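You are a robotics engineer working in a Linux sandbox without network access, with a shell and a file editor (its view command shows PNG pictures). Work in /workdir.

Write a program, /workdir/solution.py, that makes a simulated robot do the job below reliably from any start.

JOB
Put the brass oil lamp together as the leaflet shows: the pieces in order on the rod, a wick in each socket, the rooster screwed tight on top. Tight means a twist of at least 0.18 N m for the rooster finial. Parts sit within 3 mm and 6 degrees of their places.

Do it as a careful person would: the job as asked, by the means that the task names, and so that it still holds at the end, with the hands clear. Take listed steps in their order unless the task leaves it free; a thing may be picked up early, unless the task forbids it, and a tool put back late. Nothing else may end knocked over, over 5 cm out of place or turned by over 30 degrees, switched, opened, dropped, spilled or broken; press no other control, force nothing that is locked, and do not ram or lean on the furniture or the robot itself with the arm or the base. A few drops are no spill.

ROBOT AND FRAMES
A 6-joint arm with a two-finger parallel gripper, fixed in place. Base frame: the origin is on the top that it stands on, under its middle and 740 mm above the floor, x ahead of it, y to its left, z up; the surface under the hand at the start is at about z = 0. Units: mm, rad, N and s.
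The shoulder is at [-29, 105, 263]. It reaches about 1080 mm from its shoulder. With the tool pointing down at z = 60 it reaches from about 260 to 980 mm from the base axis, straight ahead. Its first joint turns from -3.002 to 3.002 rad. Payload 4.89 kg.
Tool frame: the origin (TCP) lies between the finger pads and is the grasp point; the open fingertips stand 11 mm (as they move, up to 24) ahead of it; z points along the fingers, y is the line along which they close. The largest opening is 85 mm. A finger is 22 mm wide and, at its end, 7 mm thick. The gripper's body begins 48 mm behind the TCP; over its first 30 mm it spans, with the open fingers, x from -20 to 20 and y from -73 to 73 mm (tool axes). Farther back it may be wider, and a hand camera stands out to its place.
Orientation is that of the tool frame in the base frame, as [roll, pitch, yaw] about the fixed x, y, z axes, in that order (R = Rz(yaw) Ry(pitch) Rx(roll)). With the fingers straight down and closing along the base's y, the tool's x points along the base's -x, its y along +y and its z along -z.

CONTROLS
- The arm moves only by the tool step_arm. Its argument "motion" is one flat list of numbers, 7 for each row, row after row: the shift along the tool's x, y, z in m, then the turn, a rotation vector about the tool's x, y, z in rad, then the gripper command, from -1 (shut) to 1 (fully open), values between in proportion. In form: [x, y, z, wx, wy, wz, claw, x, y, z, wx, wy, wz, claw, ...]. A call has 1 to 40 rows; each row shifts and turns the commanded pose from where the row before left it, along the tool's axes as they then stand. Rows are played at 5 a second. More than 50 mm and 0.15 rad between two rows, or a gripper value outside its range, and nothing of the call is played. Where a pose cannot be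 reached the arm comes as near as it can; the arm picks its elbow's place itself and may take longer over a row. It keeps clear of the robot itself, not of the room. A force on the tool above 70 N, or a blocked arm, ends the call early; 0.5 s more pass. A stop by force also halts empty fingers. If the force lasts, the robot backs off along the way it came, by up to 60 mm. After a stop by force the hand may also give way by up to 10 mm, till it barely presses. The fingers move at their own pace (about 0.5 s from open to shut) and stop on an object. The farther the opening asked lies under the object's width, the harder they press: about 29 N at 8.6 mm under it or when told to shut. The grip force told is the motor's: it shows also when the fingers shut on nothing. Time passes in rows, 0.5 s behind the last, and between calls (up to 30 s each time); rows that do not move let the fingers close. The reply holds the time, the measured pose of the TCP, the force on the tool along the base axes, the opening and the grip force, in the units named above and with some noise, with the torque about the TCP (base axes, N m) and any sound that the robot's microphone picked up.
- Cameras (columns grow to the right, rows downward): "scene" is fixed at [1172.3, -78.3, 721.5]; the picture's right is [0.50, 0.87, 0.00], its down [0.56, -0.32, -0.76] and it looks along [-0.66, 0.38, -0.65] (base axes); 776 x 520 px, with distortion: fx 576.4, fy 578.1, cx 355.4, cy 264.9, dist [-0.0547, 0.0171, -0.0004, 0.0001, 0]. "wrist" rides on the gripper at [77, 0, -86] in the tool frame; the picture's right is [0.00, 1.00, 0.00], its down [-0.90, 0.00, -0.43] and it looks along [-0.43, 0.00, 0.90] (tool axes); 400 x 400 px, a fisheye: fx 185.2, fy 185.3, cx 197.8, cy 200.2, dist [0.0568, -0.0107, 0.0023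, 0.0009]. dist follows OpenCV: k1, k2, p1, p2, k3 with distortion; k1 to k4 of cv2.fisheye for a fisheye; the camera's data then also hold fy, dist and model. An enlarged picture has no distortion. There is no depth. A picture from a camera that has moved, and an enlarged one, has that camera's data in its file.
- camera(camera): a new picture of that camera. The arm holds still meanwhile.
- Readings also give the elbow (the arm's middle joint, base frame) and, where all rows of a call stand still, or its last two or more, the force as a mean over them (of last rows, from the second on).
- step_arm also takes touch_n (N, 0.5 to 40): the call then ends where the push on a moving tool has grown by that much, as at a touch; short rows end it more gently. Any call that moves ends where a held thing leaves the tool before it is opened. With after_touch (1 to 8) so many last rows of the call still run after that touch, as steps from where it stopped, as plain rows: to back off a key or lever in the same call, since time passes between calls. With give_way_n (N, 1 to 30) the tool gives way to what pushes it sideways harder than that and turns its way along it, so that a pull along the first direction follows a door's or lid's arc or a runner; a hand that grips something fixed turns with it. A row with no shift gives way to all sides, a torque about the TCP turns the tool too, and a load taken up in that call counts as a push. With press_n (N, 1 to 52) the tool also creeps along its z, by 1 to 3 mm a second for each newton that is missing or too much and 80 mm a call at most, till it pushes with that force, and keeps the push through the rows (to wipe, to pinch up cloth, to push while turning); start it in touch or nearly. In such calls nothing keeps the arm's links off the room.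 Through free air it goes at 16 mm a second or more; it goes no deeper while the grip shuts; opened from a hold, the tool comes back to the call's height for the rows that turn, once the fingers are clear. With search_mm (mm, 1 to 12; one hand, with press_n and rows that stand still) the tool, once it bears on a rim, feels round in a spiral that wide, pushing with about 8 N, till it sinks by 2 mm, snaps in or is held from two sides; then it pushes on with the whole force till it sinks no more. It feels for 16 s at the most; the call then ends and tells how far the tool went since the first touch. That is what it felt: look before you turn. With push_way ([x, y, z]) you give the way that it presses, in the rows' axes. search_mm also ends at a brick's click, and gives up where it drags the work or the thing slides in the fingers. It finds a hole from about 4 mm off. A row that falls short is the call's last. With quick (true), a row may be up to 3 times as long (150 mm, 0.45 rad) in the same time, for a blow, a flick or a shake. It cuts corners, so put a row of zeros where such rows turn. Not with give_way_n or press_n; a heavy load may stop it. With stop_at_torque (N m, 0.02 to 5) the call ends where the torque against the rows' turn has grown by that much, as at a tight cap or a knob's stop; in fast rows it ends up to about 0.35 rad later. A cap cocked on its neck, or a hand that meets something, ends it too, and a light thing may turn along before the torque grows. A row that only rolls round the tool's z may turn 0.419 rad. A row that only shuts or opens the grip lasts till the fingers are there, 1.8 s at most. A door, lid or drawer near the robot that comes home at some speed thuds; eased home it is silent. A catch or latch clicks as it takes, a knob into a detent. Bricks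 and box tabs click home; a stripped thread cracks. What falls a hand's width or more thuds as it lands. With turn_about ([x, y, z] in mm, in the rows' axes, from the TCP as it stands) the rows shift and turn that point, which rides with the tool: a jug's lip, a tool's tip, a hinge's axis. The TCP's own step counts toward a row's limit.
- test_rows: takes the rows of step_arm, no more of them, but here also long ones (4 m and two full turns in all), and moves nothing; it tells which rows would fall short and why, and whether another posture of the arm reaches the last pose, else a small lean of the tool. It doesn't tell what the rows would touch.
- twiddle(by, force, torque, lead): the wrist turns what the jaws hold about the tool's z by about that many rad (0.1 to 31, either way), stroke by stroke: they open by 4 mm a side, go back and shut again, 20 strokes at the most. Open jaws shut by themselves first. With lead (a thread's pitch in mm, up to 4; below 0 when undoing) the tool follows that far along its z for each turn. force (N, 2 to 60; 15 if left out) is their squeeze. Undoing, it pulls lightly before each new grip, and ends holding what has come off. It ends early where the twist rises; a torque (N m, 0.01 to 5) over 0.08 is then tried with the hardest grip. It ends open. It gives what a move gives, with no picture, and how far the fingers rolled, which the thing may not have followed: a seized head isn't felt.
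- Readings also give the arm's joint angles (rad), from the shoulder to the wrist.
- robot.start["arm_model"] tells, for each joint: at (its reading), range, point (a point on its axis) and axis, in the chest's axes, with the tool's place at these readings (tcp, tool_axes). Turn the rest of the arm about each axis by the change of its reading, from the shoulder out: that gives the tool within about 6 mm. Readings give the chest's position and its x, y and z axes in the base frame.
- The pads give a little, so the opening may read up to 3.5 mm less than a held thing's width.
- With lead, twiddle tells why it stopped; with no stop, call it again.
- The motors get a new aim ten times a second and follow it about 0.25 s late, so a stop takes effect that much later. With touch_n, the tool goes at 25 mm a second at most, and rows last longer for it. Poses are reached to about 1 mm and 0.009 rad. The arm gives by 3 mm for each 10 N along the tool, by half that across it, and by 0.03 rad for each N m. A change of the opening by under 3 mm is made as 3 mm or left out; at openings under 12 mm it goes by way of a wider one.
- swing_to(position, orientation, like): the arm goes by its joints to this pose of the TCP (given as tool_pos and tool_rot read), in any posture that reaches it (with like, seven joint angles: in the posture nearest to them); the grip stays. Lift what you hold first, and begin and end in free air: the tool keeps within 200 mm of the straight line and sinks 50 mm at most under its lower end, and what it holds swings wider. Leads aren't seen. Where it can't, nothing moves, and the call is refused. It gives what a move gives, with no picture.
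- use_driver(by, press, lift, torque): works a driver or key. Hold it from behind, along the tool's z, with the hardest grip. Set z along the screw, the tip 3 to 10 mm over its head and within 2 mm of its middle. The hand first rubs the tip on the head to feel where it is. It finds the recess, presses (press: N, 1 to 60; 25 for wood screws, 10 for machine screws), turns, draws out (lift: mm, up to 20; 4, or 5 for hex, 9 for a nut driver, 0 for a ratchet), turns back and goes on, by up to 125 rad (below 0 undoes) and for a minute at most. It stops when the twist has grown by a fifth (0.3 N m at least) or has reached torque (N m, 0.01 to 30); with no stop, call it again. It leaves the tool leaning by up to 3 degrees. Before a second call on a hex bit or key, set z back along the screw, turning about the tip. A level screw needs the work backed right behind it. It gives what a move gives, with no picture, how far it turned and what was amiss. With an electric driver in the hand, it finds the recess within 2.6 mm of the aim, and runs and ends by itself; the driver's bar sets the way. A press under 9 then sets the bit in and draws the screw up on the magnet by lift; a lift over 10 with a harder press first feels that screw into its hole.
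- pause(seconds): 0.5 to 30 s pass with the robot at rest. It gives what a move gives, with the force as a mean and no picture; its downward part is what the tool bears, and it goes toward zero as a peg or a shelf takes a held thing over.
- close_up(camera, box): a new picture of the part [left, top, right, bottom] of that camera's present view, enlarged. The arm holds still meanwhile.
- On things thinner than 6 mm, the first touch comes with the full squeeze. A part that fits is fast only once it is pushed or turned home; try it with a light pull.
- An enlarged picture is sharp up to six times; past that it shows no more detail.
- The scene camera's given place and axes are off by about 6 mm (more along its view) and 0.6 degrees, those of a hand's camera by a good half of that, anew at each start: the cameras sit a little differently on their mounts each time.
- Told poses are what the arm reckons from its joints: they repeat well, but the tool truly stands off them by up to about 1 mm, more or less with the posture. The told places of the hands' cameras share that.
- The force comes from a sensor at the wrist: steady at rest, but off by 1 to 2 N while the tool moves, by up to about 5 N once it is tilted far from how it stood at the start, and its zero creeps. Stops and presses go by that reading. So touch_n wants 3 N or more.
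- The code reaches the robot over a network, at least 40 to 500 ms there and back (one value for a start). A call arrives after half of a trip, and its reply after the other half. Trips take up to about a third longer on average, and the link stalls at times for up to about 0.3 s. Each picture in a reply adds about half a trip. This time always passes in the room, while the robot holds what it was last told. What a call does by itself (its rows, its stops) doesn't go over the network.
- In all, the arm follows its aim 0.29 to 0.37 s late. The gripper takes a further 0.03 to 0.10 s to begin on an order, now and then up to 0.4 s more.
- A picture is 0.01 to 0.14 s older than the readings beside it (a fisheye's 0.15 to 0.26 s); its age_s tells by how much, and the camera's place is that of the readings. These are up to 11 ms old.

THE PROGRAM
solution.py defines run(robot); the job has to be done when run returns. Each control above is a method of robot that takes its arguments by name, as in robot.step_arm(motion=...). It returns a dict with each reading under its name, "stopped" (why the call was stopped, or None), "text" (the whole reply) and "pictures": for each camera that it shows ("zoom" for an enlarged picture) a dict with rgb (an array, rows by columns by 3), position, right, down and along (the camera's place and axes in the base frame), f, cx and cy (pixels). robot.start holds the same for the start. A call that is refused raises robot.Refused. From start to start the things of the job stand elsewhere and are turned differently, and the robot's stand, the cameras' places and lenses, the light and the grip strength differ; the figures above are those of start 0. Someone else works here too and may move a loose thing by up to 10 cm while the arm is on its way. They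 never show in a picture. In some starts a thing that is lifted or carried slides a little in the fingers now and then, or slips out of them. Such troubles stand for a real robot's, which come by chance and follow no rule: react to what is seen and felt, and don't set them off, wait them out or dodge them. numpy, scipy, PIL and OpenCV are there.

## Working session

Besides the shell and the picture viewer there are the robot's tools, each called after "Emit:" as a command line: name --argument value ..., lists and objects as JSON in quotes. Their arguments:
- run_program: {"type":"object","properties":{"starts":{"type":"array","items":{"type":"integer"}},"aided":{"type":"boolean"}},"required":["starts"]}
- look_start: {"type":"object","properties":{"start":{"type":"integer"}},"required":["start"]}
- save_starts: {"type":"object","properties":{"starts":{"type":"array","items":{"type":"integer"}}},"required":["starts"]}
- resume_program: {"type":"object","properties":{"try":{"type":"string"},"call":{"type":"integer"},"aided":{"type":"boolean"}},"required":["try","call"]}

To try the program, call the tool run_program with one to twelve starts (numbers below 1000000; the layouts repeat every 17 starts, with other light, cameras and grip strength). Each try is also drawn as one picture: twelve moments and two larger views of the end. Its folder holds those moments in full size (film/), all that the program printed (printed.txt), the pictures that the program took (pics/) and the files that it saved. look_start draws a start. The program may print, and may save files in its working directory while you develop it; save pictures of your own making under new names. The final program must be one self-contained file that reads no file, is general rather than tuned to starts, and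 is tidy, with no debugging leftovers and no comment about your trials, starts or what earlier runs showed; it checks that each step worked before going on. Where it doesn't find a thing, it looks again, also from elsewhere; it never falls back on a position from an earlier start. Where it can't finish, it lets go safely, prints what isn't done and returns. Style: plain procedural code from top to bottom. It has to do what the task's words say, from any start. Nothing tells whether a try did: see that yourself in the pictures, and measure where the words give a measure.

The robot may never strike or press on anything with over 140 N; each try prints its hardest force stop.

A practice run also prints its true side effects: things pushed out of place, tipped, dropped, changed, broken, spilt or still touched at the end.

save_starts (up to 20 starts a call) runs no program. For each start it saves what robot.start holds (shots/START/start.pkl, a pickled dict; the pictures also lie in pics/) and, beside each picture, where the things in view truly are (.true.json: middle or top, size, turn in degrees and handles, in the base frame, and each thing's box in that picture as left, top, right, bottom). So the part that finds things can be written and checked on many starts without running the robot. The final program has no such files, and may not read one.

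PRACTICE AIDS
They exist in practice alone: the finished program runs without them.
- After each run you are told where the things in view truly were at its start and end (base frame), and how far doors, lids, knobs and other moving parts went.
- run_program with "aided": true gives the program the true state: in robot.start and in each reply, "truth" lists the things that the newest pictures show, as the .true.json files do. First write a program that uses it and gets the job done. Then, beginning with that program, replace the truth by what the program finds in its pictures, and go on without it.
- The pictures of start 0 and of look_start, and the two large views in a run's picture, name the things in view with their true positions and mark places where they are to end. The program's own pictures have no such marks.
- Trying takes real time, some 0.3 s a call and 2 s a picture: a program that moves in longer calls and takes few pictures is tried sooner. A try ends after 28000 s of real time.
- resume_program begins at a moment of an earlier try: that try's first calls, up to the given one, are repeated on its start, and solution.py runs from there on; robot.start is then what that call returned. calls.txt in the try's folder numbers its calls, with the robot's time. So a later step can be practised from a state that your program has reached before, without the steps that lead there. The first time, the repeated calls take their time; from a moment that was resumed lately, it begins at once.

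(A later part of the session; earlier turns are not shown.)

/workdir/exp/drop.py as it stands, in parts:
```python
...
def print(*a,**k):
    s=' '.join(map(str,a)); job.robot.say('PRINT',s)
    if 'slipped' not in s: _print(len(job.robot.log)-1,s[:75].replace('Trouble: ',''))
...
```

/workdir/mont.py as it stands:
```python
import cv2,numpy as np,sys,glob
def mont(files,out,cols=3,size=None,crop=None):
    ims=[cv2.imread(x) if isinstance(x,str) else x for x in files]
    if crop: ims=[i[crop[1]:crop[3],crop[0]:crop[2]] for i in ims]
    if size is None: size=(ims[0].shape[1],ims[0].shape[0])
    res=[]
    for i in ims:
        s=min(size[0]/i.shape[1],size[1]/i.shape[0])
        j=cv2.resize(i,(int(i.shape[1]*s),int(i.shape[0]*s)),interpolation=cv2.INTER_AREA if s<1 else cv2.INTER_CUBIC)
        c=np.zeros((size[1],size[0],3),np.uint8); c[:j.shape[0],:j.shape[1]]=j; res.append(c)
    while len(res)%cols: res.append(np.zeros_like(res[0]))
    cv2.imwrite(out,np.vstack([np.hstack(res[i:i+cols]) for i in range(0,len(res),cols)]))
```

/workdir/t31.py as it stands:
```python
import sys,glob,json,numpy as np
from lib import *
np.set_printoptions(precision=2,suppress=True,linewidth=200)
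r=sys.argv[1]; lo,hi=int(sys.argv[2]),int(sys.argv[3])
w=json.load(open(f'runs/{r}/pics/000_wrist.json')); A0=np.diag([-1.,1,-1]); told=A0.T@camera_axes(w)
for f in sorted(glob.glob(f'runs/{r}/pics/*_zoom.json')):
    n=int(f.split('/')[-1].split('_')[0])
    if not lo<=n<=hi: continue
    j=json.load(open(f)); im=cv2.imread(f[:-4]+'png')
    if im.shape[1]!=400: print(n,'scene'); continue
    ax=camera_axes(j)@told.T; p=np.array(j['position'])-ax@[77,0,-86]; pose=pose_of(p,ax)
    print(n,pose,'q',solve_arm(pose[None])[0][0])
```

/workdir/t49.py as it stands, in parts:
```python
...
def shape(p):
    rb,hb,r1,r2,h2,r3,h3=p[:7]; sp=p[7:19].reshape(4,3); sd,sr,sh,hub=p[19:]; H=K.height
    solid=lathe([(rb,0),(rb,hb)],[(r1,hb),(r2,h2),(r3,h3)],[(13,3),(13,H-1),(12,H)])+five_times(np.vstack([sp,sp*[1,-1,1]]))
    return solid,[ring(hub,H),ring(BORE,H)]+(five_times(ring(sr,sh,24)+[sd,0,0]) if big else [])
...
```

View /tmp/m.png

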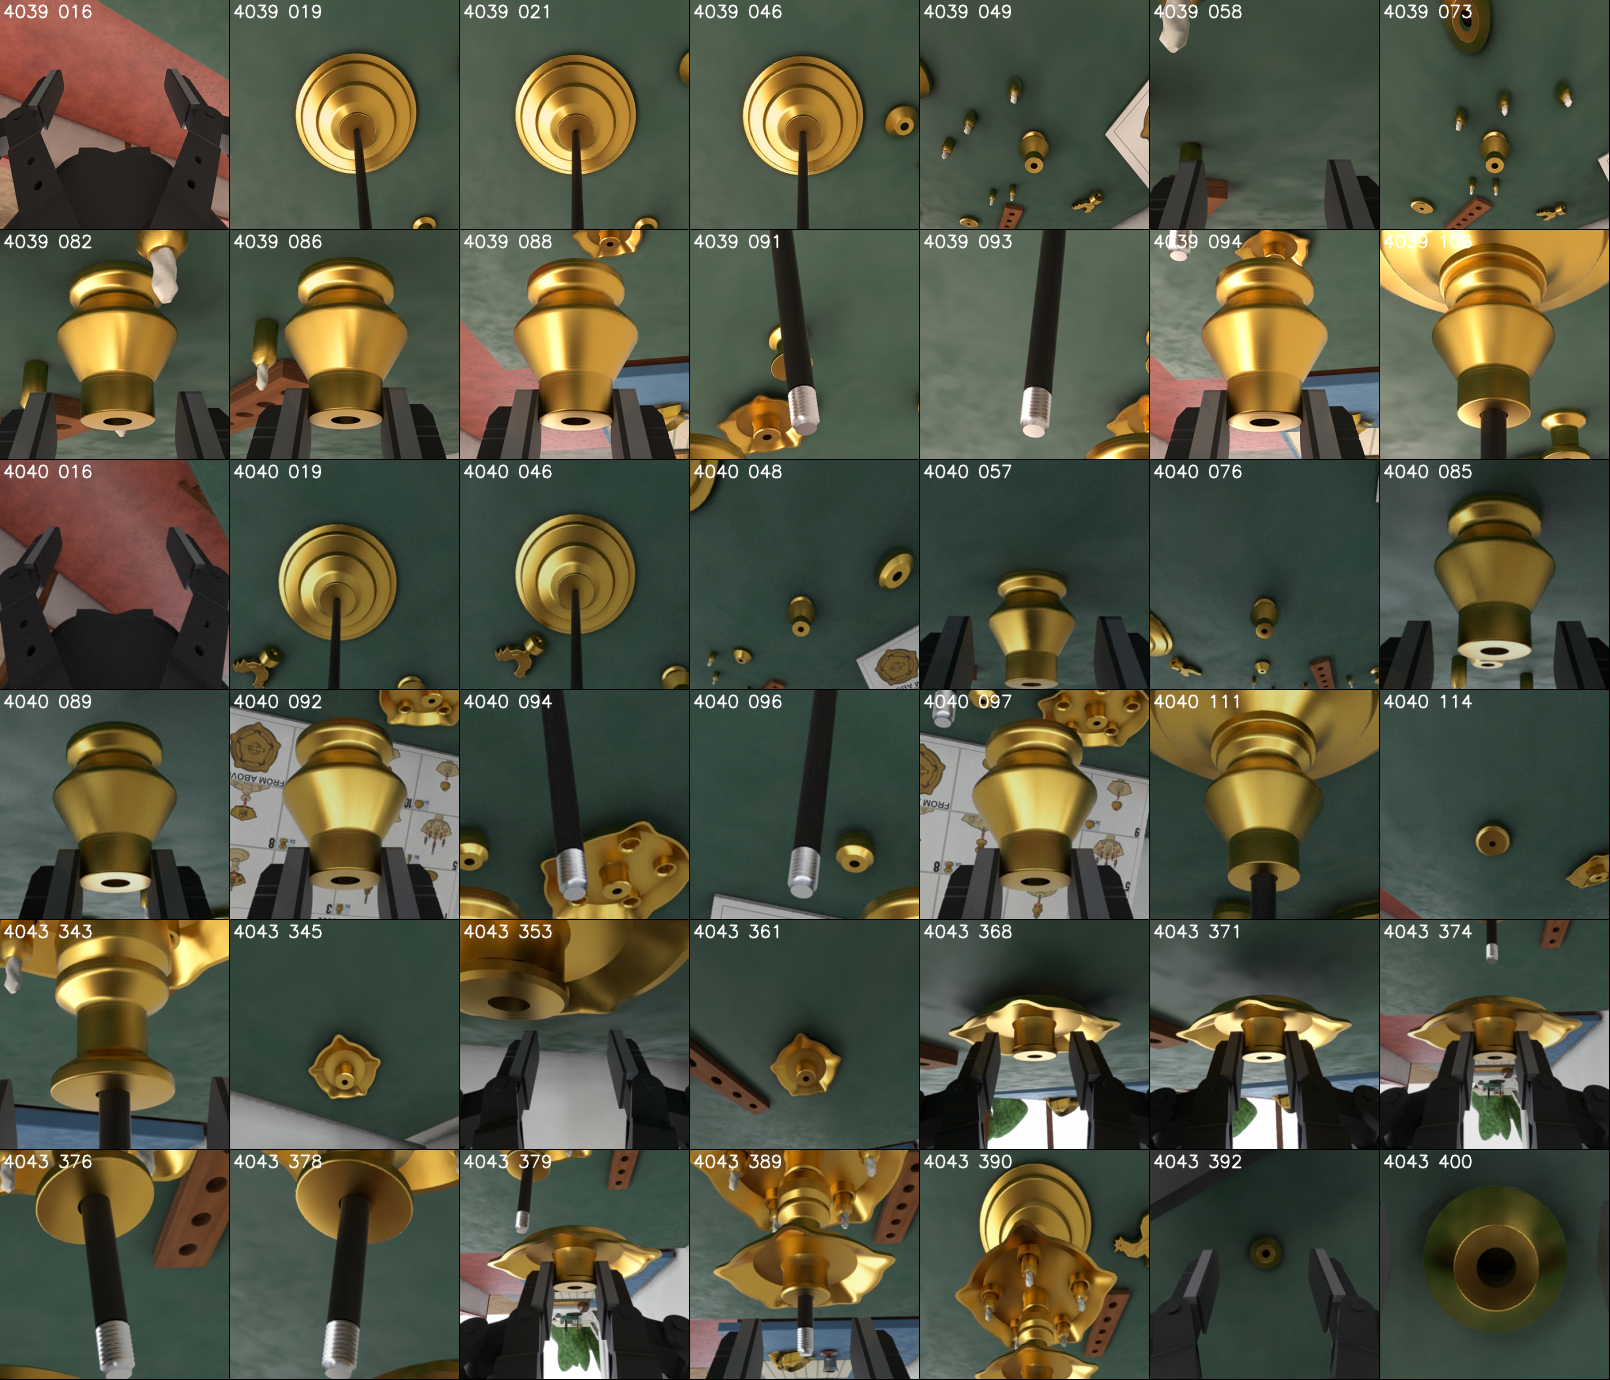

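Emit:
run_program --starts '[4048,4049,4050,4051,4052,4053,4054,4055,4056,4057,4058,4059]' --aided false

```text
start 4048: the program ran to its end; ended at 1001 s after 485 calls; force stops 0; side effects: none; picture: runs/059_start4048/film.png
truly, at the start (base frame, mm): oil lamp foot middle [460.0, 349.0, 119.0], turned -17.0 degrees; tall baluster middle [563.0, 102.0, 24.0], turned 107.0 degrees; flat lamp collar middle [615.0, 553.0, 7.0], turned 21.0 degrees; large oil dish middle [247.0, 332.0, 14.0], turned 6.0 degrees; ball bead middle [363.0, 79.0, 13.0], turned -50.0 degrees; waisted baluster middle [686.0, 538.0, 16.0], turned 175.0 degrees; small oil dish middle [921.0, 457.0, 12.0], turned 152.0 degrees; cone bead middle [375.0, 150.0, 10.0], turned -72.0 degrees; lamp wick middle [532.0, 514.0, 18.0], turned 144.0 degrees; lamp wick middle [510.0, 156.0, 18.0], turned -160.0 degrees; lamp wick middle [748.0, 317.0, 18.0], turned 165.0 degrees; lamp wick middle [655.0, 482.0, 18.0], turned 31.0 degrees; lamp wick middle [613.0, 107.0, 18.0], turned -63.0 degrees; rooster finial middle [498.0, 215.0, 10.0], turned 74.0 degrees; lamp leaflet middle [255.0, 598.0, 133.0], turned 2.0 degrees
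truly, at the end (base frame, mm): oil lamp foot middle [460.0, 350.0, 119.0], turned -17.0 degrees; tall baluster middle [460.0, 350.0, 64.0], turned 180.0 degrees; large oil dish middle [455.0, 348.0, 114.0], turned -78.0 degrees; ball bead middle [460.0, 350.0, 141.0], turned -107.0 degrees; waisted baluster middle [460.0, 350.0, 170.0], turned 64.0 degrees; small oil dish middle [463.0, 352.0, 197.0], turned 140.0 degrees; cone bead middle [460.0, 350.0, 219.0], turned -63.0 degrees; lamp wick middle [455.0, 306.0, 123.0], turned 49.0 degrees; lamp wick middle [489.0, 381.0, 123.0], turned 169.0 degrees; lamp wick middle [499.0, 331.0, 123.0], turned -59.0 degrees; lamp wick middle [418.0, 341.0, 123.0], turned -37.0 degrees; lamp wick middle [438.0, 386.0, 123.0], turned -133.0 degrees; rooster finial middle [459.0, 351.0, 261.0], turned -58.0 degrees
Trouble: the tall baluster is not between the open fingers.
The lamp is assembled and the rooster is tight.

start 4049: the program ran to its end; ended at 1094 s after 500 calls; force stops 0; side effects: none; picture: runs/059_start4049/film.png
truly, at the start (base frame, mm): oil lamp foot middle [420.0, 108.0, 119.0], turned 177.0 degrees; tall baluster middle [352.0, 425.0, 24.0], turned 13.0 degrees; flat lamp collar middle [461.0, 266.0, 7.0], turned 23.0 degrees; large oil dish middle [218.0, 385.0, 14.0], turned 5.0 degrees; ball bead middle [260.0, 199.0, 13.0], turned 67.0 degrees; waisted baluster middle [584.0, 271.0, 16.0], turned -149.0 degrees; small oil dish middle [638.0, 167.0, 12.0], turned 175.0 degrees; cone bead middle [187.0, 215.0, 10.0], turned 4.0 degrees; lamp wick middle [673.0, 346.0, 18.0], turned 22.0 degrees; lamp wick middle [450.0, 445.0, 18.0], turned 0.0 degrees; lamp wick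 middle [838.0, 260.0, 18.0], turned -2.0 degrees; lamp wick middle [613.0, 366.0, 18.0], turned -176.0 degrees; lamp wick middle [760.0, 600.0, 18.0], turned 160.0 degrees; rooster finial middle [378.0, 281.0, 10.0], turned 71.0 degrees
truly, at the end (base frame, mm): oil lamp foot middle [420.0, 109.0, 119.0], turned 176.0 degrees; tall baluster middle [420.0, 109.0, 64.0], turned 31.0 degrees; large oil dish middle [418.0, 104.0, 114.0], turned -27.0 degrees; ball bead middle [420.0, 109.0, 141.0], turned -94.0 degrees; waisted baluster middle [420.0, 109.0, 170.0], turned -31.0 degrees; small oil dish middle [420.0, 113.0, 197.0], turned -172.0 degrees; cone bead middle [420.0, 109.0, 219.0], turned -35.0 degrees; lamp wick middle [458.0, 129.0, 123.0], turned 127.0 degrees; lamp wick middle [413.0, 152.0, 123.0], turned -133.0 degrees; lamp wick middle [401.0, 71.0, 123.0], turned 40.0 degrees; lamp wick middle [451.0, 79.0, 123.0], turned 47.0 degrees; lamp wick middle [378.0, 116.0, 123.0], turned 93.0 degrees; rooster finial middle [420.0, 110.0, 261.0], turned -97.0 degrees
Trouble: the cone bead is not between the open fingers.
The lamp is assembled and the rooster is tight.

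start 4050: the program ran to its end; ended at 1035 s after 534 calls; force stops 0; side effects: none; picture: runs/059_start4050/film.png
truly, at the start (base frame, mm): oil lamp foot middle [612.0, -185.0, 119.0], turned -41.0 degrees; tall baluster middle [500.0, -358.0, 24.0], turned 35.0 degrees; flat lamp collar middle [708.0, -588.0, 7.0], turned 106.0 degrees; large oil dish middle [359.0, 39.0, 14.0], turned 82.0 degrees; ball bead middle [428.0, -161.0, 13.0], turned -89.0 degrees; waisted baluster middle [875.0, -226.0, 16.0], turned 50.0 degrees; small oil dish middle [868.0, -517.0, 12.0], turned 59.0 degrees; cone bead middle [578.0, -65.0, 10.0], turned 39.0 degrees; lamp wick middle [769.0, -488.0, 18.0], turned 79.0 degrees; lamp wick middle [873.0, -408.0, 18.0], turned 175.0 degrees; lamp wick middle [641.0, -66.0, 18.0], turned -43.0 degrees; lamp wick middle [731.0, -476.0, 18.0], turned 41.0 degrees; lamp wick middle [685.0, -298.0, 18.0], turned 155.0 degrees; rooster finial middle [896.0, -127.0, 10.0], turned -41.0 degrees
truly, at the end (base frame, mm): oil lamp foot middle [611.0, -185.0, 119.0], turned -42.0 degrees; tall baluster middle [611.0, -185.0, 64.0], turned 64.0 degrees; large oil dish middle [608.0, -190.0, 114.0], turned -37.0 degrees; ball bead middle [611.0, -185.0, 141.0], turned -73.0 degrees; waisted baluster middle [611.0, -185.0, 170.0], turned 1.0 degrees; small oil dish middle [615.0, -184.0, 197.0], turned 104.0 degrees; cone bead middle [611.0, -185.0, 219.0], turned -53.0 degrees; lamp wick middle [586.0, -220.0, 123.0], turned 151.0 degrees; lamp wick middle [652.0, -173.0, 123.0], turned 32.0 degrees; lamp wick middle [636.0, -221.0, 123.0], turned -156.0 degrees; lamp wick middle [570.0, -171.0, 123.0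], turned 24.0 degrees; rooster finial middle [612.0, -184.0, 261.0], turned -121.0 degrees; lamp leaflet middle [556.0, 191.0, 133.0], turned -52.0 degrees
The lamp is assembled and the rooster is tight.

start 4051: the program ran to its end; ended at 535 s after 301 calls; force stops 0; side effects: lamp ball is still touched; picture: runs/059_start4051/film.png
truly, at the start (base frame, mm): oil lamp foot middle [258.0, -525.0, 119.0], turned -74.0 degrees; tall baluster middle [231.0, -394.0, 24.0], turned -108.0 degrees; flat lamp collar middle [108.0, -677.0, 7.0], turned -4.0 degrees; large oil dish middle [368.0, -166.0, 14.0], turned 116.0 degrees; ball bead middle [143.0, -299.0, 13.0], turned 17.0 degrees; waisted baluster middle [496.0, -536.0, 16.0], turned -57.0 degrees; small oil dish middle [195.0, -797.0, 12.0], turned 158.0 degrees; cone bead middle [133.0, -361.0, 10.0], turned 154.0 degrees; lamp wick middle [594.0, -708.0, 18.0], turned -71.0 degrees; lamp wick middle [484.0, -700.0, 18.0], turned -23.0 degrees; lamp wick middle [292.0, -691.0, 18.0], turned -166.0 degrees; lamp wick middle [493.0, -818.0, 18.0], turned 10.0 degrees; lamp wick middle [389.0, -899.0, 18.0], turned 164.0 degrees; rooster finial middle [45.0, -577.0, 10.0], turned 2.0 degrees; lamp leaflet middle [588.0, -190.0, 133.0], turned -90.0 degrees
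truly, at the end (base frame, mm): oil lamp foot middle [258.0, -522.0, 119.0], turned -74.0 degrees; large oil dish middle [256.0, -527.0, 115.0], turned -19.0 degrees; ball bead middle [142.0, -238.0, 63.0], turned 21.0 degrees; waisted baluster middle [496.0, -536.0, 16.0], turned -57.0 degrees; small oil dish middle [195.0, -797.0, 12.0], turned 158.0 degrees; cone bead middle [133.0, -361.0, 10.0], turned 154.0 degrees; lamp wick middle [244.0, -563.0, 123.0], turned 69.0 degrees; lamp wick middle [215.0, -521.0, 123.0], turned -26.0 degrees; lamp wick middle [294.0, -498.0, 123.0], turned 17.0 degrees; lamp wick middle [246.0, -481.0, 123.0], turned -52.0 degrees; lamp wick middle [292.0, -549.0, 123.0], turned -4.0 degrees; rooster finial middle [45.0, -577.0, 10.0], turned 2.0 degrees; lamp leaflet middle [588.0, -190.0, 133.0], turned -90.0 degrees
Trouble: the ball bead is not between the open fingers.
Trouble: the arm did not get where it was sent (None).
Trouble: the arm did not get where it was sent (None).
Trouble: the arm did not get where it was sent (None).
Trouble: the arm did not get where it was sent (None).
Trouble: the arm did not get where it was sent (None).
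Trouble: the arm did not get where it was sent (None).
Trouble: the arm did not get where it was sent (None).
Not done: put the ball bead on the rod; put the waisted baluster on the rod; see to the wick in socket 1; see to the wick in socket 2; see to the wick in socket 3; see to the wick in socket 4; see to the wick in socket 5; put the small dish on the rod; put the cone bead on the rod; start the rooster on the thread; screw the rooster down; turn the rooster tight; see to the wick in socket 1; see to the wick in socket 2; see to the wick in socket 3; see to the wick in socket 4; see to the wick in socket 5; take the hand away.

start 4052: the program ran to its end; ended at 1188 s after 606 calls; force stops 0; side effects: none; picture: runs/059_start4052/film.png
truly, at the start (base frame, mm): oil lamp foot middle [163.0, 554.0, 119.0], turned -33.0 degrees; tall baluster middle [172.0, 385.0, 24.0], turned -82.0 degrees; flat lamp collar middle [314.0, 746.0, 7.0], turned -117.0 degrees; large oil dish middle [-1.0, 363.0, 14.0], turned 39.0 degrees; ball bead middle [241.0, 449.0, 13.0], turned -151.0 degrees; waisted baluster middle [336.0, 662.0, 16.0], turned 35.0 degrees; small oil dish middle [85.0, 887.0, 12.0], turned -44.0 degrees; cone bead middle [368.0, 501.0, 10.0], turned -130.0 degrees; lamp wick middle [266.0, 511.0, 18.0], turned 160.0 degrees; lamp wick middle [118.0, 658.0, 18.0], turned 61.0 degrees; lamp wick middle [-11.0, 532.0, 18.0], turned -79.0 degrees; lamp wick middle [53.0, 650.0, 18.0], turned 156.0 degrees; lamp wick middle [320.0, 905.0, 18.0], turned -165.0 degrees; rooster finial middle [538.0, 724.0, 10.0], turned -79.0 degrees
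truly, at the end (base frame, mm): oil lamp foot middle [163.0, 554.0, 119.0], turned -33.0 degrees; tall baluster middle [163.0, 553.0, 64.0], turned 84.0 degrees; large oil dish middle [163.0, 560.0, 114.0], turned -172.0 degrees; ball bead middle [163.0, 554.0, 141.0], turned -155.0 degrees; waisted baluster middle [163.0, 554.0, 170.0], turned 34.0 degrees; small oil dish middle [166.0, 551.0, 197.0], turned 44.0 degrees; cone bead middle [163.0, 553.0, 219.0], turned -114.0 degrees; lamp wick middle [202.0, 573.0, 123.0], turned -145.0 degrees; lamp wick middle [121.0, 562.0, 123.0], turned 110.0 degrees; lamp wick middle [143.0, 516.0, 123.0], turned -128.0 degrees; lamp wick middle [157.0, 597.0, 123.0], turned 103.0 degrees; lamp wick middle [194.0, 523.0, 123.0], turned -102.0 degrees; rooster finial middle [165.0, 554.0, 261.0], turned 168.0 degrees
Trouble: the tall baluster is not between the open fingers.
Trouble: the tall baluster has slipped out of the fingers.
Trouble: the ball bead has slipped out of the fingers.
The lamp is assembled and the rooster is tight.

start 4053: the program ran to its end; ended at 940 s after 428 calls; force stops 0; side effects: none; picture: runs/059_start4053/film.png
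truly, at the start (base frame, mm): oil lamp foot middle [568.0, 282.0, 119.0], turned 165.0 degrees; tall baluster middle [668.0, 74.0, 24.0], turned -153.0 degrees; flat lamp collar middle [449.0, 105.0, 7.0], turned -67.0 degrees; large oil dish middle [238.0, 269.0, 14.0], turned 152.0 degrees; ball bead middle [388.0, -5.0, 13.0], turned 141.0 degrees; waisted baluster middle [791.0, 203.0, 16.0], turned -72.0 degrees; small oil dish middle [932.0, 347.0, 12.0], turned -123.0 degrees; cone bead middle [450.0, 307.0, 10.0], turned -96.0 degrees; lamp wick middle [671.0, 129.0, 18.0], turned 155.0 degrees; lamp wick middle [916.0, 258.0, 18.0], turned -4.0 degrees; lamp wick middle [520.0, 90.0, 18.0], turned 173.0 degrees; lamp wick middle [701.0, 155.0, 18.0], turned -89.0 degrees; lamp wick middle [823.0, 142.0, 18.0], turned 88.0 degrees; rooster finial middle [560.0, 474.0, 10.0], turned -138.0 degrees; lamp leaflet middle [274.0, 525.0, 133.0], turned 4.0 degrees; wick rack middle [750.0, 370.0, 7.0], turned 0.0 degrees
truly, at the end (base frame, mm): oil lamp foot middle [593.0, 257.0, 119.0], turned 164.0 degrees; tall baluster middle [593.0, 257.0, 64.0], turned 142.0 degrees; flat lamp collar middle [593.0, 256.0, 95.0], turned 6.0 degrees; large oil dish middle [238.0, 269.0, 14.0], turned 152.0 degrees; ball bead middle [388.0, -5.0, 13.0], turned 141.0 degrees; waisted baluster middle [791.0, 203.0, 16.0], turned -72.0 degrees; small oil dish middle [932.0, 347.0, 12.0], turned -123.0 degrees; cone bead middle [450.0, 307.0, 10.0], turned -96.0 degrees; lamp wick middle [671.0, 129.0, 18.0], turned 155.0 degrees; lamp wick middle [916.0, 258.0, 18.0], turned -4.0 degrees; lamp wick middle [520.0, 90.0, 18.0], turned 173.0 degrees; lamp wick middle [701.0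, 155.0, 18.0], turned -89.0 degrees; lamp wick middle [823.0, 142.0, 18.0], turned 88.0 degrees; rooster finial middle [560.0, 474.0, 10.0], turned -138.0 degrees
Trouble: the tall baluster is not seen in its place on the rod.
Trouble: the hand has no room to take the tall baluster.
Trouble: the hand camera does not find the tall baluster.
Trouble: the hand has no room to reach the tall baluster.
Trouble: the hand has no room to take the large dish.
Trouble: the hand has no room to take the large dish.
Trouble: the hand has no room to take the large dish.
Trouble: the hand has no room to take the large dish.
Trouble: the hand has no room to take the large dish.
Trouble: the hand has no room to take the large dish.
Trouble: the hand has no room to take the large dish.
Trouble: the hand has no room to take the large dish.
Not done: put the large dish on the rod; stand a wick in socket 1; stand a wick in socket 2; stand a wick in socket 3; stand a wick in socket 4; stand a wick in socket 5; put the ball bead on the rod; put the waisted baluster on the rod; see to the wick in socket 1; see to the wick in socket 2; see to the wick in socket 3; see to the wick in socket 4; see to the wick in socket 5; put the small dish on the rod; put the cone bead on the rod; start the rooster on the thread; screw the rooster down; turn the rooster tight; see to the wick in socket 1; see to the wick in socket 2; see to the wick in socket 3; see to the wick in socket 4; see to the wick in socket 5; take the hand away.

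start 4054: the program ran to its end; ended at 1104 s after 506 calls; force stops 0; side effects: none; picture: runs/059_start4054/film.png
truly, at the start (base frame, mm): oil lamp foot middle [295.0, -544.0, 119.0], turned -168.0 degrees; tall baluster middle [23.0, -329.0, 24.0], turned 29.0 degrees; flat lamp collar middle [82.0, -739.0, 7.0], turned -110.0 degrees; large oil dish middle [243.0, -202.0, 14.0], turned 156.0 degrees; ball bead middle [50.0, -628.0, 13.0], turned -53.0 degrees; waisted baluster middle [98.0, -560.0, 16.0], turned -146.0 degrees; small oil dish middle [242.0, -925.0, 12.0], turned -102.0 degrees; cone bead middle [240.0, -365.0, 10.0], turned -98.0 degrees; lamp wick middle [167.0, -583.0, 18.0], turned 63.0 degrees; lamp wick middle [143.0, -405.0, 18.0], turned -176.0 degrees; lamp wick middle [244.0, -734.0, 18.0], turned -49.0 degrees; lamp wick middle [213.0, -679.0, 18.0], turned -145.0 degrees; lamp wick middle [257.0, -689.0, 18.0], turned -155.0 degrees; rooster finial middle [456.0, -715.0, 10.0], turned 22.0 degrees; lamp leaflet middle [499.0, -384.0, 133.0], turned -91.0 degrees
truly, at the end (base frame, mm): oil lamp foot middle [294.0, -542.0, 119.0], turned -169.0 degrees; tall baluster middle [294.0, -542.0, 64.0], turned 135.0 degrees; large oil dish middle [290.0, -538.0, 114.0], turned -138.0 degrees; ball bead middle [294.0, -542.0, 141.0], turned 5.0 degrees; waisted baluster middle [294.0, -542.0, 170.0], turned -95.0 degrees; small oil dish middle [292.0, -540.0, 197.0], turned -138.0 degrees; cone bead middle [294.0, -542.0, 219.0], turned -108.0 degrees; lamp wick middle [265.0, -510.0, 123.0], turned -57.0 degrees; lamp wick middle [336.0, -551.0, 123.0], turned 133.0 degrees; lamp wick middle [254.0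, -560.0, 123.0], turned 44.0 degrees; lamp wick middle [298.0, -586.0, 123.0], turned -87.0 degrees; rooster finial middle [295.0, -543.0, 261.0], turned 160.0 degrees; lamp leaflet middle [499.0, -384.0, 133.0], turned -91.0 degrees
The lamp is assembled and the rooster is tight.

start 4055: the program ran to its end; ended at 1089 s after 494 calls; force stops 0; side effects: none; picture: runs/059_start4055/film.png
truly, at the start (base frame, mm): oil lamp foot middle [522.0, 368.0, 119.0], turned -168.0 degrees; tall baluster middle [460.0, 176.0, 24.0], turned 72.0 degrees; flat lamp collar middle [693.0, 322.0, 7.0], turned -56.0 degrees; large oil dish middle [256.0, 279.0, 14.0], turned 69.0 degrees; ball bead middle [293.0, 431.0, 13.0], turned 2.0 degrees; waisted baluster middle [701.0, -11.0, 16.0], turned 108.0 degrees; small oil dish middle [832.0, 289.0, 12.0], turned -116.0 degrees; cone bead middle [418.0, 94.0, 10.0], turned 27.0 degrees; lamp wick middle [605.0, 185.0, 18.0], turned 83.0 degrees; lamp wick middle [640.0, 448.0, 18.0], turned -160.0 degrees; lamp wick middle [551.0, 240.0, 18.0], turned -105.0 degrees; lamp wick middle [631.0, 501.0, 18.0], turned 123.0 degrees; lamp wick middle [781.0, 474.0, 18.0], turned 145.0 degrees; rooster finial middle [615.0, 98.0, 10.0], turned 60.0 degrees; wick rack middle [750.0, 420.0, 7.0], turned 0.0 degrees
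truly, at the end (base frame, mm): oil lamp foot middle [522.0, 367.0, 119.0], turned -168.0 degrees; tall baluster middle [523.0, 368.0, 64.0], turned 31.0 degrees; large oil dish middle [527.0, 370.0, 114.0], turned 125.0 degrees; small oil dish middle [519.0, 368.0, 197.0], turned -92.0 degrees; cone bead middle [523.0, 367.0, 219.0], turned 59.0 degrees; lamp wick middle [509.0, 326.0, 123.0], turned 72.0 degrees; lamp wick middle [558.0, 341.0, 123.0], turned 104.0 degrees; lamp wick middle [480.0, 368.0, 123.0], turned 53.0 degrees; rooster finial middle [523.0, 366.0, 261.0], turned 115.0 degrees
The lamp is assembled and the rooster is tight.

start 4056: the program ran to its end; ended at 1098 s after 533 calls; force stops 0; side effects: none; picture: runs/059_start4056/film.png
truly, at the start (base frame, mm): oil lamp foot middle [801.0, -205.0, 119.0], turned -68.0 degrees; tall baluster middle [816.0, 64.0, 24.0], turned 178.0 degrees; flat lamp collar middle [1068.0, -28.0, 7.0], turned 75.0 degrees; large oil dish middle [555.0, -91.0, 14.0], turned -21.0 degrees; ball bead middle [626.0, 45.0, 13.0], turned 62.0 degrees; waisted baluster middle [973.0, -166.0, 16.0], turned 107.0 degrees; small oil dish middle [1076.0, -191.0, 12.0], turned 58.0 degrees; cone bead middle [792.0, -72.0, 10.0], turned -112.0 degrees; lamp wick middle [853.0, -45.0, 18.0], turned 161.0 degrees; lamp wick middle [767.0, 26.0, 18.0], turned -120.0 degrees; lamp wick middle [811.0, -16.0, 18.0], turned -15.0 degrees; lamp wick middle [908.0, 54.0, 18.0], turned 23.0 degrees; lamp wick middle [933.0, 20.0, 18.0], turned -110.0 degrees; rooster finial middle [895.0, 215.0, 10.0], turned 94.0 degrees
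truly, at the end (base frame, mm): oil lamp foot middle [773.0, -178.0, 119.0], turned -69.0 degrees; tall baluster middle [773.0, -178.0, 64.0], turned 147.0 degrees; large oil dish middle [769.0, -182.0, 114.0], turned -42.0 degrees; ball bead middle [773.0, -178.0, 141.0], turned 48.0 degrees; waisted baluster middle [773.0, -179.0, 170.0], turned 36.0 degrees; small oil dish middle [775.0, -181.0, 197.0], turned 29.0 degrees; cone bead middle [773.0, -178.0, 219.0], turned -33.0 degrees; lamp wick middle [733.0, -160.0, 123.0], turned -173.0 degrees; lamp wick middle [744.0, -210.0, 123.0], turned -72.0 degrees; lamp wick middle [815.0, -169.0, 123.0], turned -104.0 degrees; lamp wick middle [795.0, -215.0, 123.0], turned 132.0 degrees; lamp wick middle [778.0, -135.0, 123.0], turned -124.0 degrees; rooster finial middle [773.0, -177.0, 261.0], turned -110.0 degrees
Trouble: the rooster does not sit in the fingers as it should.
The lamp is assembled and the rooster is tight.

start 4057: the program ran to its end; ended at 1216 s after 506 calls; force stops 0; side effects: none; picture: runs/059_start4057/film.png
truly, at the start (base frame, mm): oil lamp foot middle [344.0, 181.0, 119.0], turned -172.0 degrees; tall baluster middle [415.0, 335.0, 24.0], turned 116.0 degrees; flat lamp collar middle [796.0, 126.0, 7.0], turned -65.0 degrees; large oil dish middle [170.0, 370.0, 14.0], turned -54.0 degrees; ball bead middle [311.0, 383.0, 13.0], turned -46.0 degrees; waisted baluster middle [727.0, 542.0, 16.0], turned 147.0 degrees; small oil dish middle [858.0, 308.0, 12.0], turned 92.0 degrees; cone bead middle [569.0, 303.0, 10.0], turned -71.0 degrees; lamp wick middle [706.0, 368.0, 18.0], turned 10.0 degrees; lamp wick middle [726.0, 478.0, 18.0], turned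 101.0 degrees; lamp wick middle [639.0, 67.0, 18.0], turned -82.0 degrees; lamp wick middle [681.0, 276.0, 18.0], turned -151.0 degrees; lamp wick middle [605.0, 256.0, 18.0], turned 175.0 degrees; rooster finial middle [483.0, 141.0, 10.0], turned 75.0 degrees; lamp leaflet middle [213.0, 595.0, 133.0], turned 0.0 degrees
truly, at the end (base frame, mm): oil lamp foot middle [373.0, 154.0, 119.0], turned -172.0 degrees; tall baluster middle [374.0, 154.0, 64.0], turned 168.0 degrees; large oil dish middle [377.0, 150.0, 114.0], turned 34.0 degrees; ball bead middle [374.0, 154.0, 141.0], turned 33.0 degrees; waisted baluster middle [374.0, 154.0, 170.0], turned -159.0 degrees; small oil dish middle [374.0, 157.0, 197.0], turned 177.0 degrees; cone bead middle [374.0, 154.0, 219.0], turned -76.0 degrees; lamp wick middle [398.0, 118.0, 123.0], turned -139.0 degrees; lamp wick middle [414.0, 166.0, 123.0], turned 110.0 degrees; lamp wick middle [347.0, 120.0, 123.0], turned -87.0 degrees; lamp wick middle [375.0, 197.0, 123.0], turned 130.0 degrees; rooster finial middle [375.0, 155.0, 261.0], turned -150.0 degrees
The lamp is assembled and the rooster is tight.

start 4058: the program ran to its end; ended at 939 s after 488 calls; force stops 0; side effects: none; picture: runs/059_start4058/film.png
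truly, at the start (base frame, mm): oil lamp foot middle [584.0, -196.0, 119.0], turned -43.0 degrees; tall baluster middle [381.0, -274.0, 24.0], turned 108.0 degrees; flat lamp collar middle [868.0, -233.0, 7.0], turned -168.0 degrees; large oil dish middle [430.0, -54.0, 14.0], turned 86.0 degrees; ball bead middle [560.0, -322.0, 13.0], turned -127.0 degrees; waisted baluster middle [688.0, -394.0, 16.0], turned 28.0 degrees; small oil dish middle [752.0, -564.0, 12.0], turned -49.0 degrees; cone bead middle [428.0, -413.0, 10.0], turned 17.0 degrees; lamp wick middle [912.0, -423.0, 18.0], turned 15.0 degrees; lamp wick middle [913.0, -291.0, 18.0], turned 55.0 degrees; lamp wick middle [658.0, -317.0, 18.0], turned 174.0 degrees; lamp wick middle [639.0, -379.0, 18.0], turned -5.0 degrees; lamp wick middle [681.0, -279.0, 18.0], turned 7.0 degrees; rooster finial middle [680.0, -485.0, 10.0], turned 121.0 degrees; lamp leaflet middle [537.0, 203.0, 133.0], turned -53.0 degrees; wick rack middle [792.0, -269.0, 7.0], turned -45.0 degrees
truly, at the end (base frame, mm): oil lamp foot middle [582.0, -196.0, 119.0], turned -43.0 degrees; tall baluster middle [582.0, -195.0, 64.0], turned 67.0 degrees; large oil dish middle [583.0, -201.0, 114.0], turned 4.0 degrees; ball bead middle [583.0, -196.0, 141.0], turned 162.0 degrees; waisted baluster middle [583.0, -196.0, 170.0], turned 128.0 degrees; small oil dish middle [582.0, -199.0, 197.0], turned 3.0 degrees; cone bead middle [582.0, -196.0, 219.0], turned 47.0 degrees; lamp wick middle [586.0, -238.0, 123.0], turned 140.0 degrees; lamp wick middle [606.0, -158.0, 123.0], turned -87.0 degrees; lamp wick middle [543.0, -211.0, 123.0], turned 78.0 degrees; lamp wick middle [555.0, -162.0, 123.0], turned -34.0 degrees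; lamp wick middle [625.0, -206.0, 123.0], turned 93.0 degrees; rooster finial middle [583.0, -194.0, 261.0], turned -114.0 degrees; lamp leaflet middle [537.0, 203.0, 133.0], turned -53.0 degrees
Trouble: the flat collar is not between the open fingers.
The lamp is assembled and the rooster is tight.

start 4059: the program ran to its end; ended at 963 s after 500 calls; force stops 0; side effects: none; picture: runs/059_start4059/film.png
truly, at the start (base frame, mm): oil lamp foot middle [219.0, 493.0, 119.0], turned 112.0 degrees; tall baluster middle [128.0, 243.0, 24.0], turned -159.0 degrees; flat lamp collar middle [333.0, 388.0, 7.0], turned 73.0 degrees; large oil dish middle [-13.0, 420.0, 14.0], turned -129.0 degrees; ball bead middle [309.0, 267.0, 13.0], turned 83.0 degrees; waisted baluster middle [438.0, 485.0, 16.0], turned -135.0 degrees; small oil dish middle [603.0, 670.0, 12.0], turned 96.0 degrees; cone bead middle [-98.0, 310.0, 10.0], turned 79.0 degrees; lamp wick middle [240.0, 798.0, 18.0], turned 161.0 degrees; lamp wick middle [414.0, 714.0, 18.0], turned -24.0 degrees; lamp wick middle [455.0, 430.0, 18.0], turned 142.0 degrees; lamp wick middle [477.0, 790.0, 18.0], turned -179.0 degrees; lamp wick middle [498.0, 498.0, 18.0], turned 80.0 degrees; rooster finial middle [398.0, 601.0, 10.0], turned 172.0 degrees; lamp leaflet middle [-158.0, 554.0, 133.0], turned 45.0 degrees
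truly, at the end (base frame, mm): oil lamp foot middle [218.0, 492.0, 119.0], turned 112.0 degrees; tall baluster middle [218.0, 491.0, 64.0], turned 41.0 degrees; large oil dish middle [223.0, 495.0, 114.0], turned 125.0 degrees; ball bead middle [218.0, 491.0, 141.0], turned 75.0 degrees; waisted baluster middle [218.0, 492.0, 170.0], turned -116.0 degrees; small oil dish middle [220.0, 490.0, 197.0], turned 53.0 degrees; cone bead middle [218.0, 492.0, 219.0], turned -101.0 degrees; lamp wick middle [206.0, 534.0, 123.0], turned -42.0 degrees; lamp wick middle [175.0, 493.0, 123.0], turned -85.0 degrees; lamp wick middle [204.0, 451.0, 123.0], turned 112.0 degrees; lamp wick middle [253.0, 465.0, 123.0], turned -105.0 degrees; lamp wick middle [254.0, 517.0, 123.0], turned -74.0 degrees; rooster finial middle [217.0, 493.0, 261.0], turned -31.0 degrees
Trouble: the hand met something on its way down to the large dish.
The lamp is assembled and the rooster is tight.
```

```bash
cd /workdir; python t31.py 059_start4053 30 200 | head -70; python t31.py 059_start4051 270 310; tail -32 runs/059_start4051/calls.txt | tr '\n' ';'
```

```text
30 scene
31 scene
42 [564.7  238.27 289.6    3.67   0.2 ] q [ 0.17  0.1   1.94  2.23  1.5  -0.35]
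45 [659.44  67.01 181.65   4.54   0.67] q [-0.37  0.42  1.88  2.15  0.92 -1.82]
54 [664.78  65.49  62.54   4.54   0.67] q [-0.37  0.66  1.92  2.42  0.92 -1.82]
58 [666.07  66.57  84.4    4.54   0.67] q [-0.37  0.62  1.91  2.37  0.92 -1.82]
61 [585.8  249.13 342.86   3.66   0.67] q [ 0.1   0.    2.15  2.78  1.31 -0.34]
63 [601.16 220.81 312.94   3.66   0.68] q [ 0.03  0.06  2.19  2.87  1.27 -0.39]
65 [568.91 276.15 312.57   3.67   0.69] q [ 0.17  0.05  2.21  2.92  1.34 -0.28]
66 [569.01 276.24 312.76   3.67   0.69] q [ 0.17  0.05  2.21  2.92  1.34 -0.28]
79 [559.78 238.33 137.18   3.67   0.69] q [ 0.07  0.47  2.4   3.5   1.29 -0.36]
82 [540.92 227.51 165.07   3.67   0.67] q [ 0.05  0.33  2.45  3.39  1.28 -0.38]
85 [541.84 227.19 165.37   3.67   0.67] q [ 0.05  0.33  2.45  3.39  1.28 -0.38]
89 scene
90 scene
91 scene
92 scene
93 scene
94 scene
95 scene
96 scene
97 scene
101 scene
102 scene
103 scene
104 scene
106 scene
107 scene
108 scene
109 scene
110 scene
113 [696.65 233.62 301.25   3.49   0.3 ] q [ 0.13  0.33  1.67  2.29  1.51 -0.2 ]
116 [473.03 240.07 300.8    3.66   0.31] q [ 0.19 -0.15  2.19  2.34  1.47 -0.32]
118 [689.63 465.24 300.45   3.84   0.3 ] q [ 0.44  0.57  1.31  2.17  1.49 -0.25]
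121 [698.32   0.17 299.83   3.14   0.3 ] q [-0.24  0.24  1.78  2.32  1.5  -0.22]
123 [478.66   0.53 300.28   3.14   0.3 ] q [-0.39 -0.32  2.32  2.28  1.46 -0.37]
126 [916.08 233.2  299.54   3.48   0.31] q [ 0.09  0.85  0.84  1.98  1.5  -0.24]
128 [219.21 260.91 301.2    4.71   0.31] q [ 0.29 -0.72  2.44  1.82  1.28 -1.26]
131 [667.41 272.22 150.79   3.25  -0.75] q [0.2  1.01 0.8  1.06 1.51 0.06]
134 scene
135 scene
136 scene
137 scene
138 scene
140 scene
141 scene
142 scene
143 scene
145 [696.06 233.64 300.27   3.48   0.3 ] q [ 0.13  0.33  1.67  2.29  1.51 -0.2 ]
148 [473.7  240.8  301.09   3.66   0.3 ] q [ 0.19 -0.14  2.19  2.34  1.47 -0.31]
150 [690.21 465.72 299.98   3.83   0.3 ] q [ 0.44  0.57  1.31  2.18  1.5  -0.24]
152 [697.78   0.23 300.18   3.14   0.3 ] q [-0.24  0.24  1.79  2.33  1.5  -0.22]
155 [478.03   1.17 299.78   3.14   0.31] q [-0.39 -0.32  2.32  2.29  1.46 -0.37]
157 [915.98 233.3  298.65   3.49   0.3 ] q [ 0.09  0.85  0.83  1.98  1.5  -0.24]
159 [218.58 260.08 301.67   4.71   0.31] q [ 0.28 -0.73  2.45  1.81  1.27 -1.27]
163 [653.49 272.   181.98   0.52   0.67] q [0.28 0.9  0.92 1.16 1.72 2.95]
166 [516.3  223.3  151.46   3.85   0.01] q [ 0.19  0.27  2.09  2.37  1.57 -0.53]
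169 scene
170 scene
171 scene
172 scene
173 scene
174 scene
175 scene
177 scene
178 scene
180 [696.54 233.63 300.04   3.49   0.3 ] q [ 0.13  0.33  1.67  2.3   1.51 -0.21]
182 [473.26 239.88 300.91   3.66   0.3 ] q [ 0.19 -0.14  2.19  2.33  1.48 -0.31]
186 [537.79 224.96 165.59   3.66   0.67] q [ 0.05  0.33  2.46  3.4   1.29 -0.38]
189 scene
271 [ 389.62 -899.47   59.99    2.27    0.35] q [-1.4   1.27  0.65  2.22  1.39 -0.51]
274 [ 293.21 -548.61  262.92   -0.64    0.35] q [-1.31  0.46  1.44  1.62  1.78  2.51]
276 [ 293.19 -548.43  212.71   -0.64    0.35] q [-1.31  0.5   1.51  1.73  1.78  2.51]
289 [ 304.3  -558.11  185.47   -0.65    0.35] q [-1.3   0.56  1.49  1.77  1.78  2.53]
291 [ 147.99 -302.8   148.03   -1.4     0.66] q [-1.62  0.21  2.15  1.72  1.7   2.97]
298 [ 145.7  -309.96   27.57   -1.4     0.67] q [-1.62  0.51  2.2   2.05  1.71  2.97]
304 scene
305 scene
306 scene
307 scene
308 scene
309 scene
310 scene
270 493.2 s step_arm;271 493.4 s close_up;272 496.7 s step_arm;273 501.4 s step_arm;274 503.4 s step_arm;275 505.0 s step_arm;276 506.4 s step_arm;277 507.9 s step_arm;278 508.0 s close_up;279 509.6 s step_arm;280 511.7 s step_arm;281 513.6 s step_arm;282 513.7 s close_up;283 515.2 s step_arm;284 516.2 s step_arm;285 517.3 s step_arm;286 518.4 s step_arm;287 519.5 s step_arm;288 520.6 s step_arm;289 521.7 s step_arm;290 522.7 s step_arm;291 523.8 s step_arm;292 524.9 s step_arm;293 526.0 s step_arm;294 527.0 s step_arm;295 528.2 s step_arm;296 529.2 s step_arm;297 530.3 s step_arm;298 531.4 s step_arm;299 532.5 s step_arm;300 533.5 s step_arm;301 534.7 s step_arm;
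```

```bash
cd /workdir && python - <<'E'
import glob,cv2,numpy as np
from mont import mont
ims=[]
fs=sorted(glob.glob(f'runs/059_start4053/pics/*_zoom.png'))
fs=[f for f in fs if cv2.imread(f).shape[1]==400]
for f in fs[:24]:
    im=cv2.imread(f); cv2.putText(im,f.split('/')[-1][:3],(5,30),0,1,(255,255,255),2); ims.append(im)
print(len(fs))
mont(ims,'/tmp/m.png',cols=6,size=(280,280))
E
```

```text
84
```

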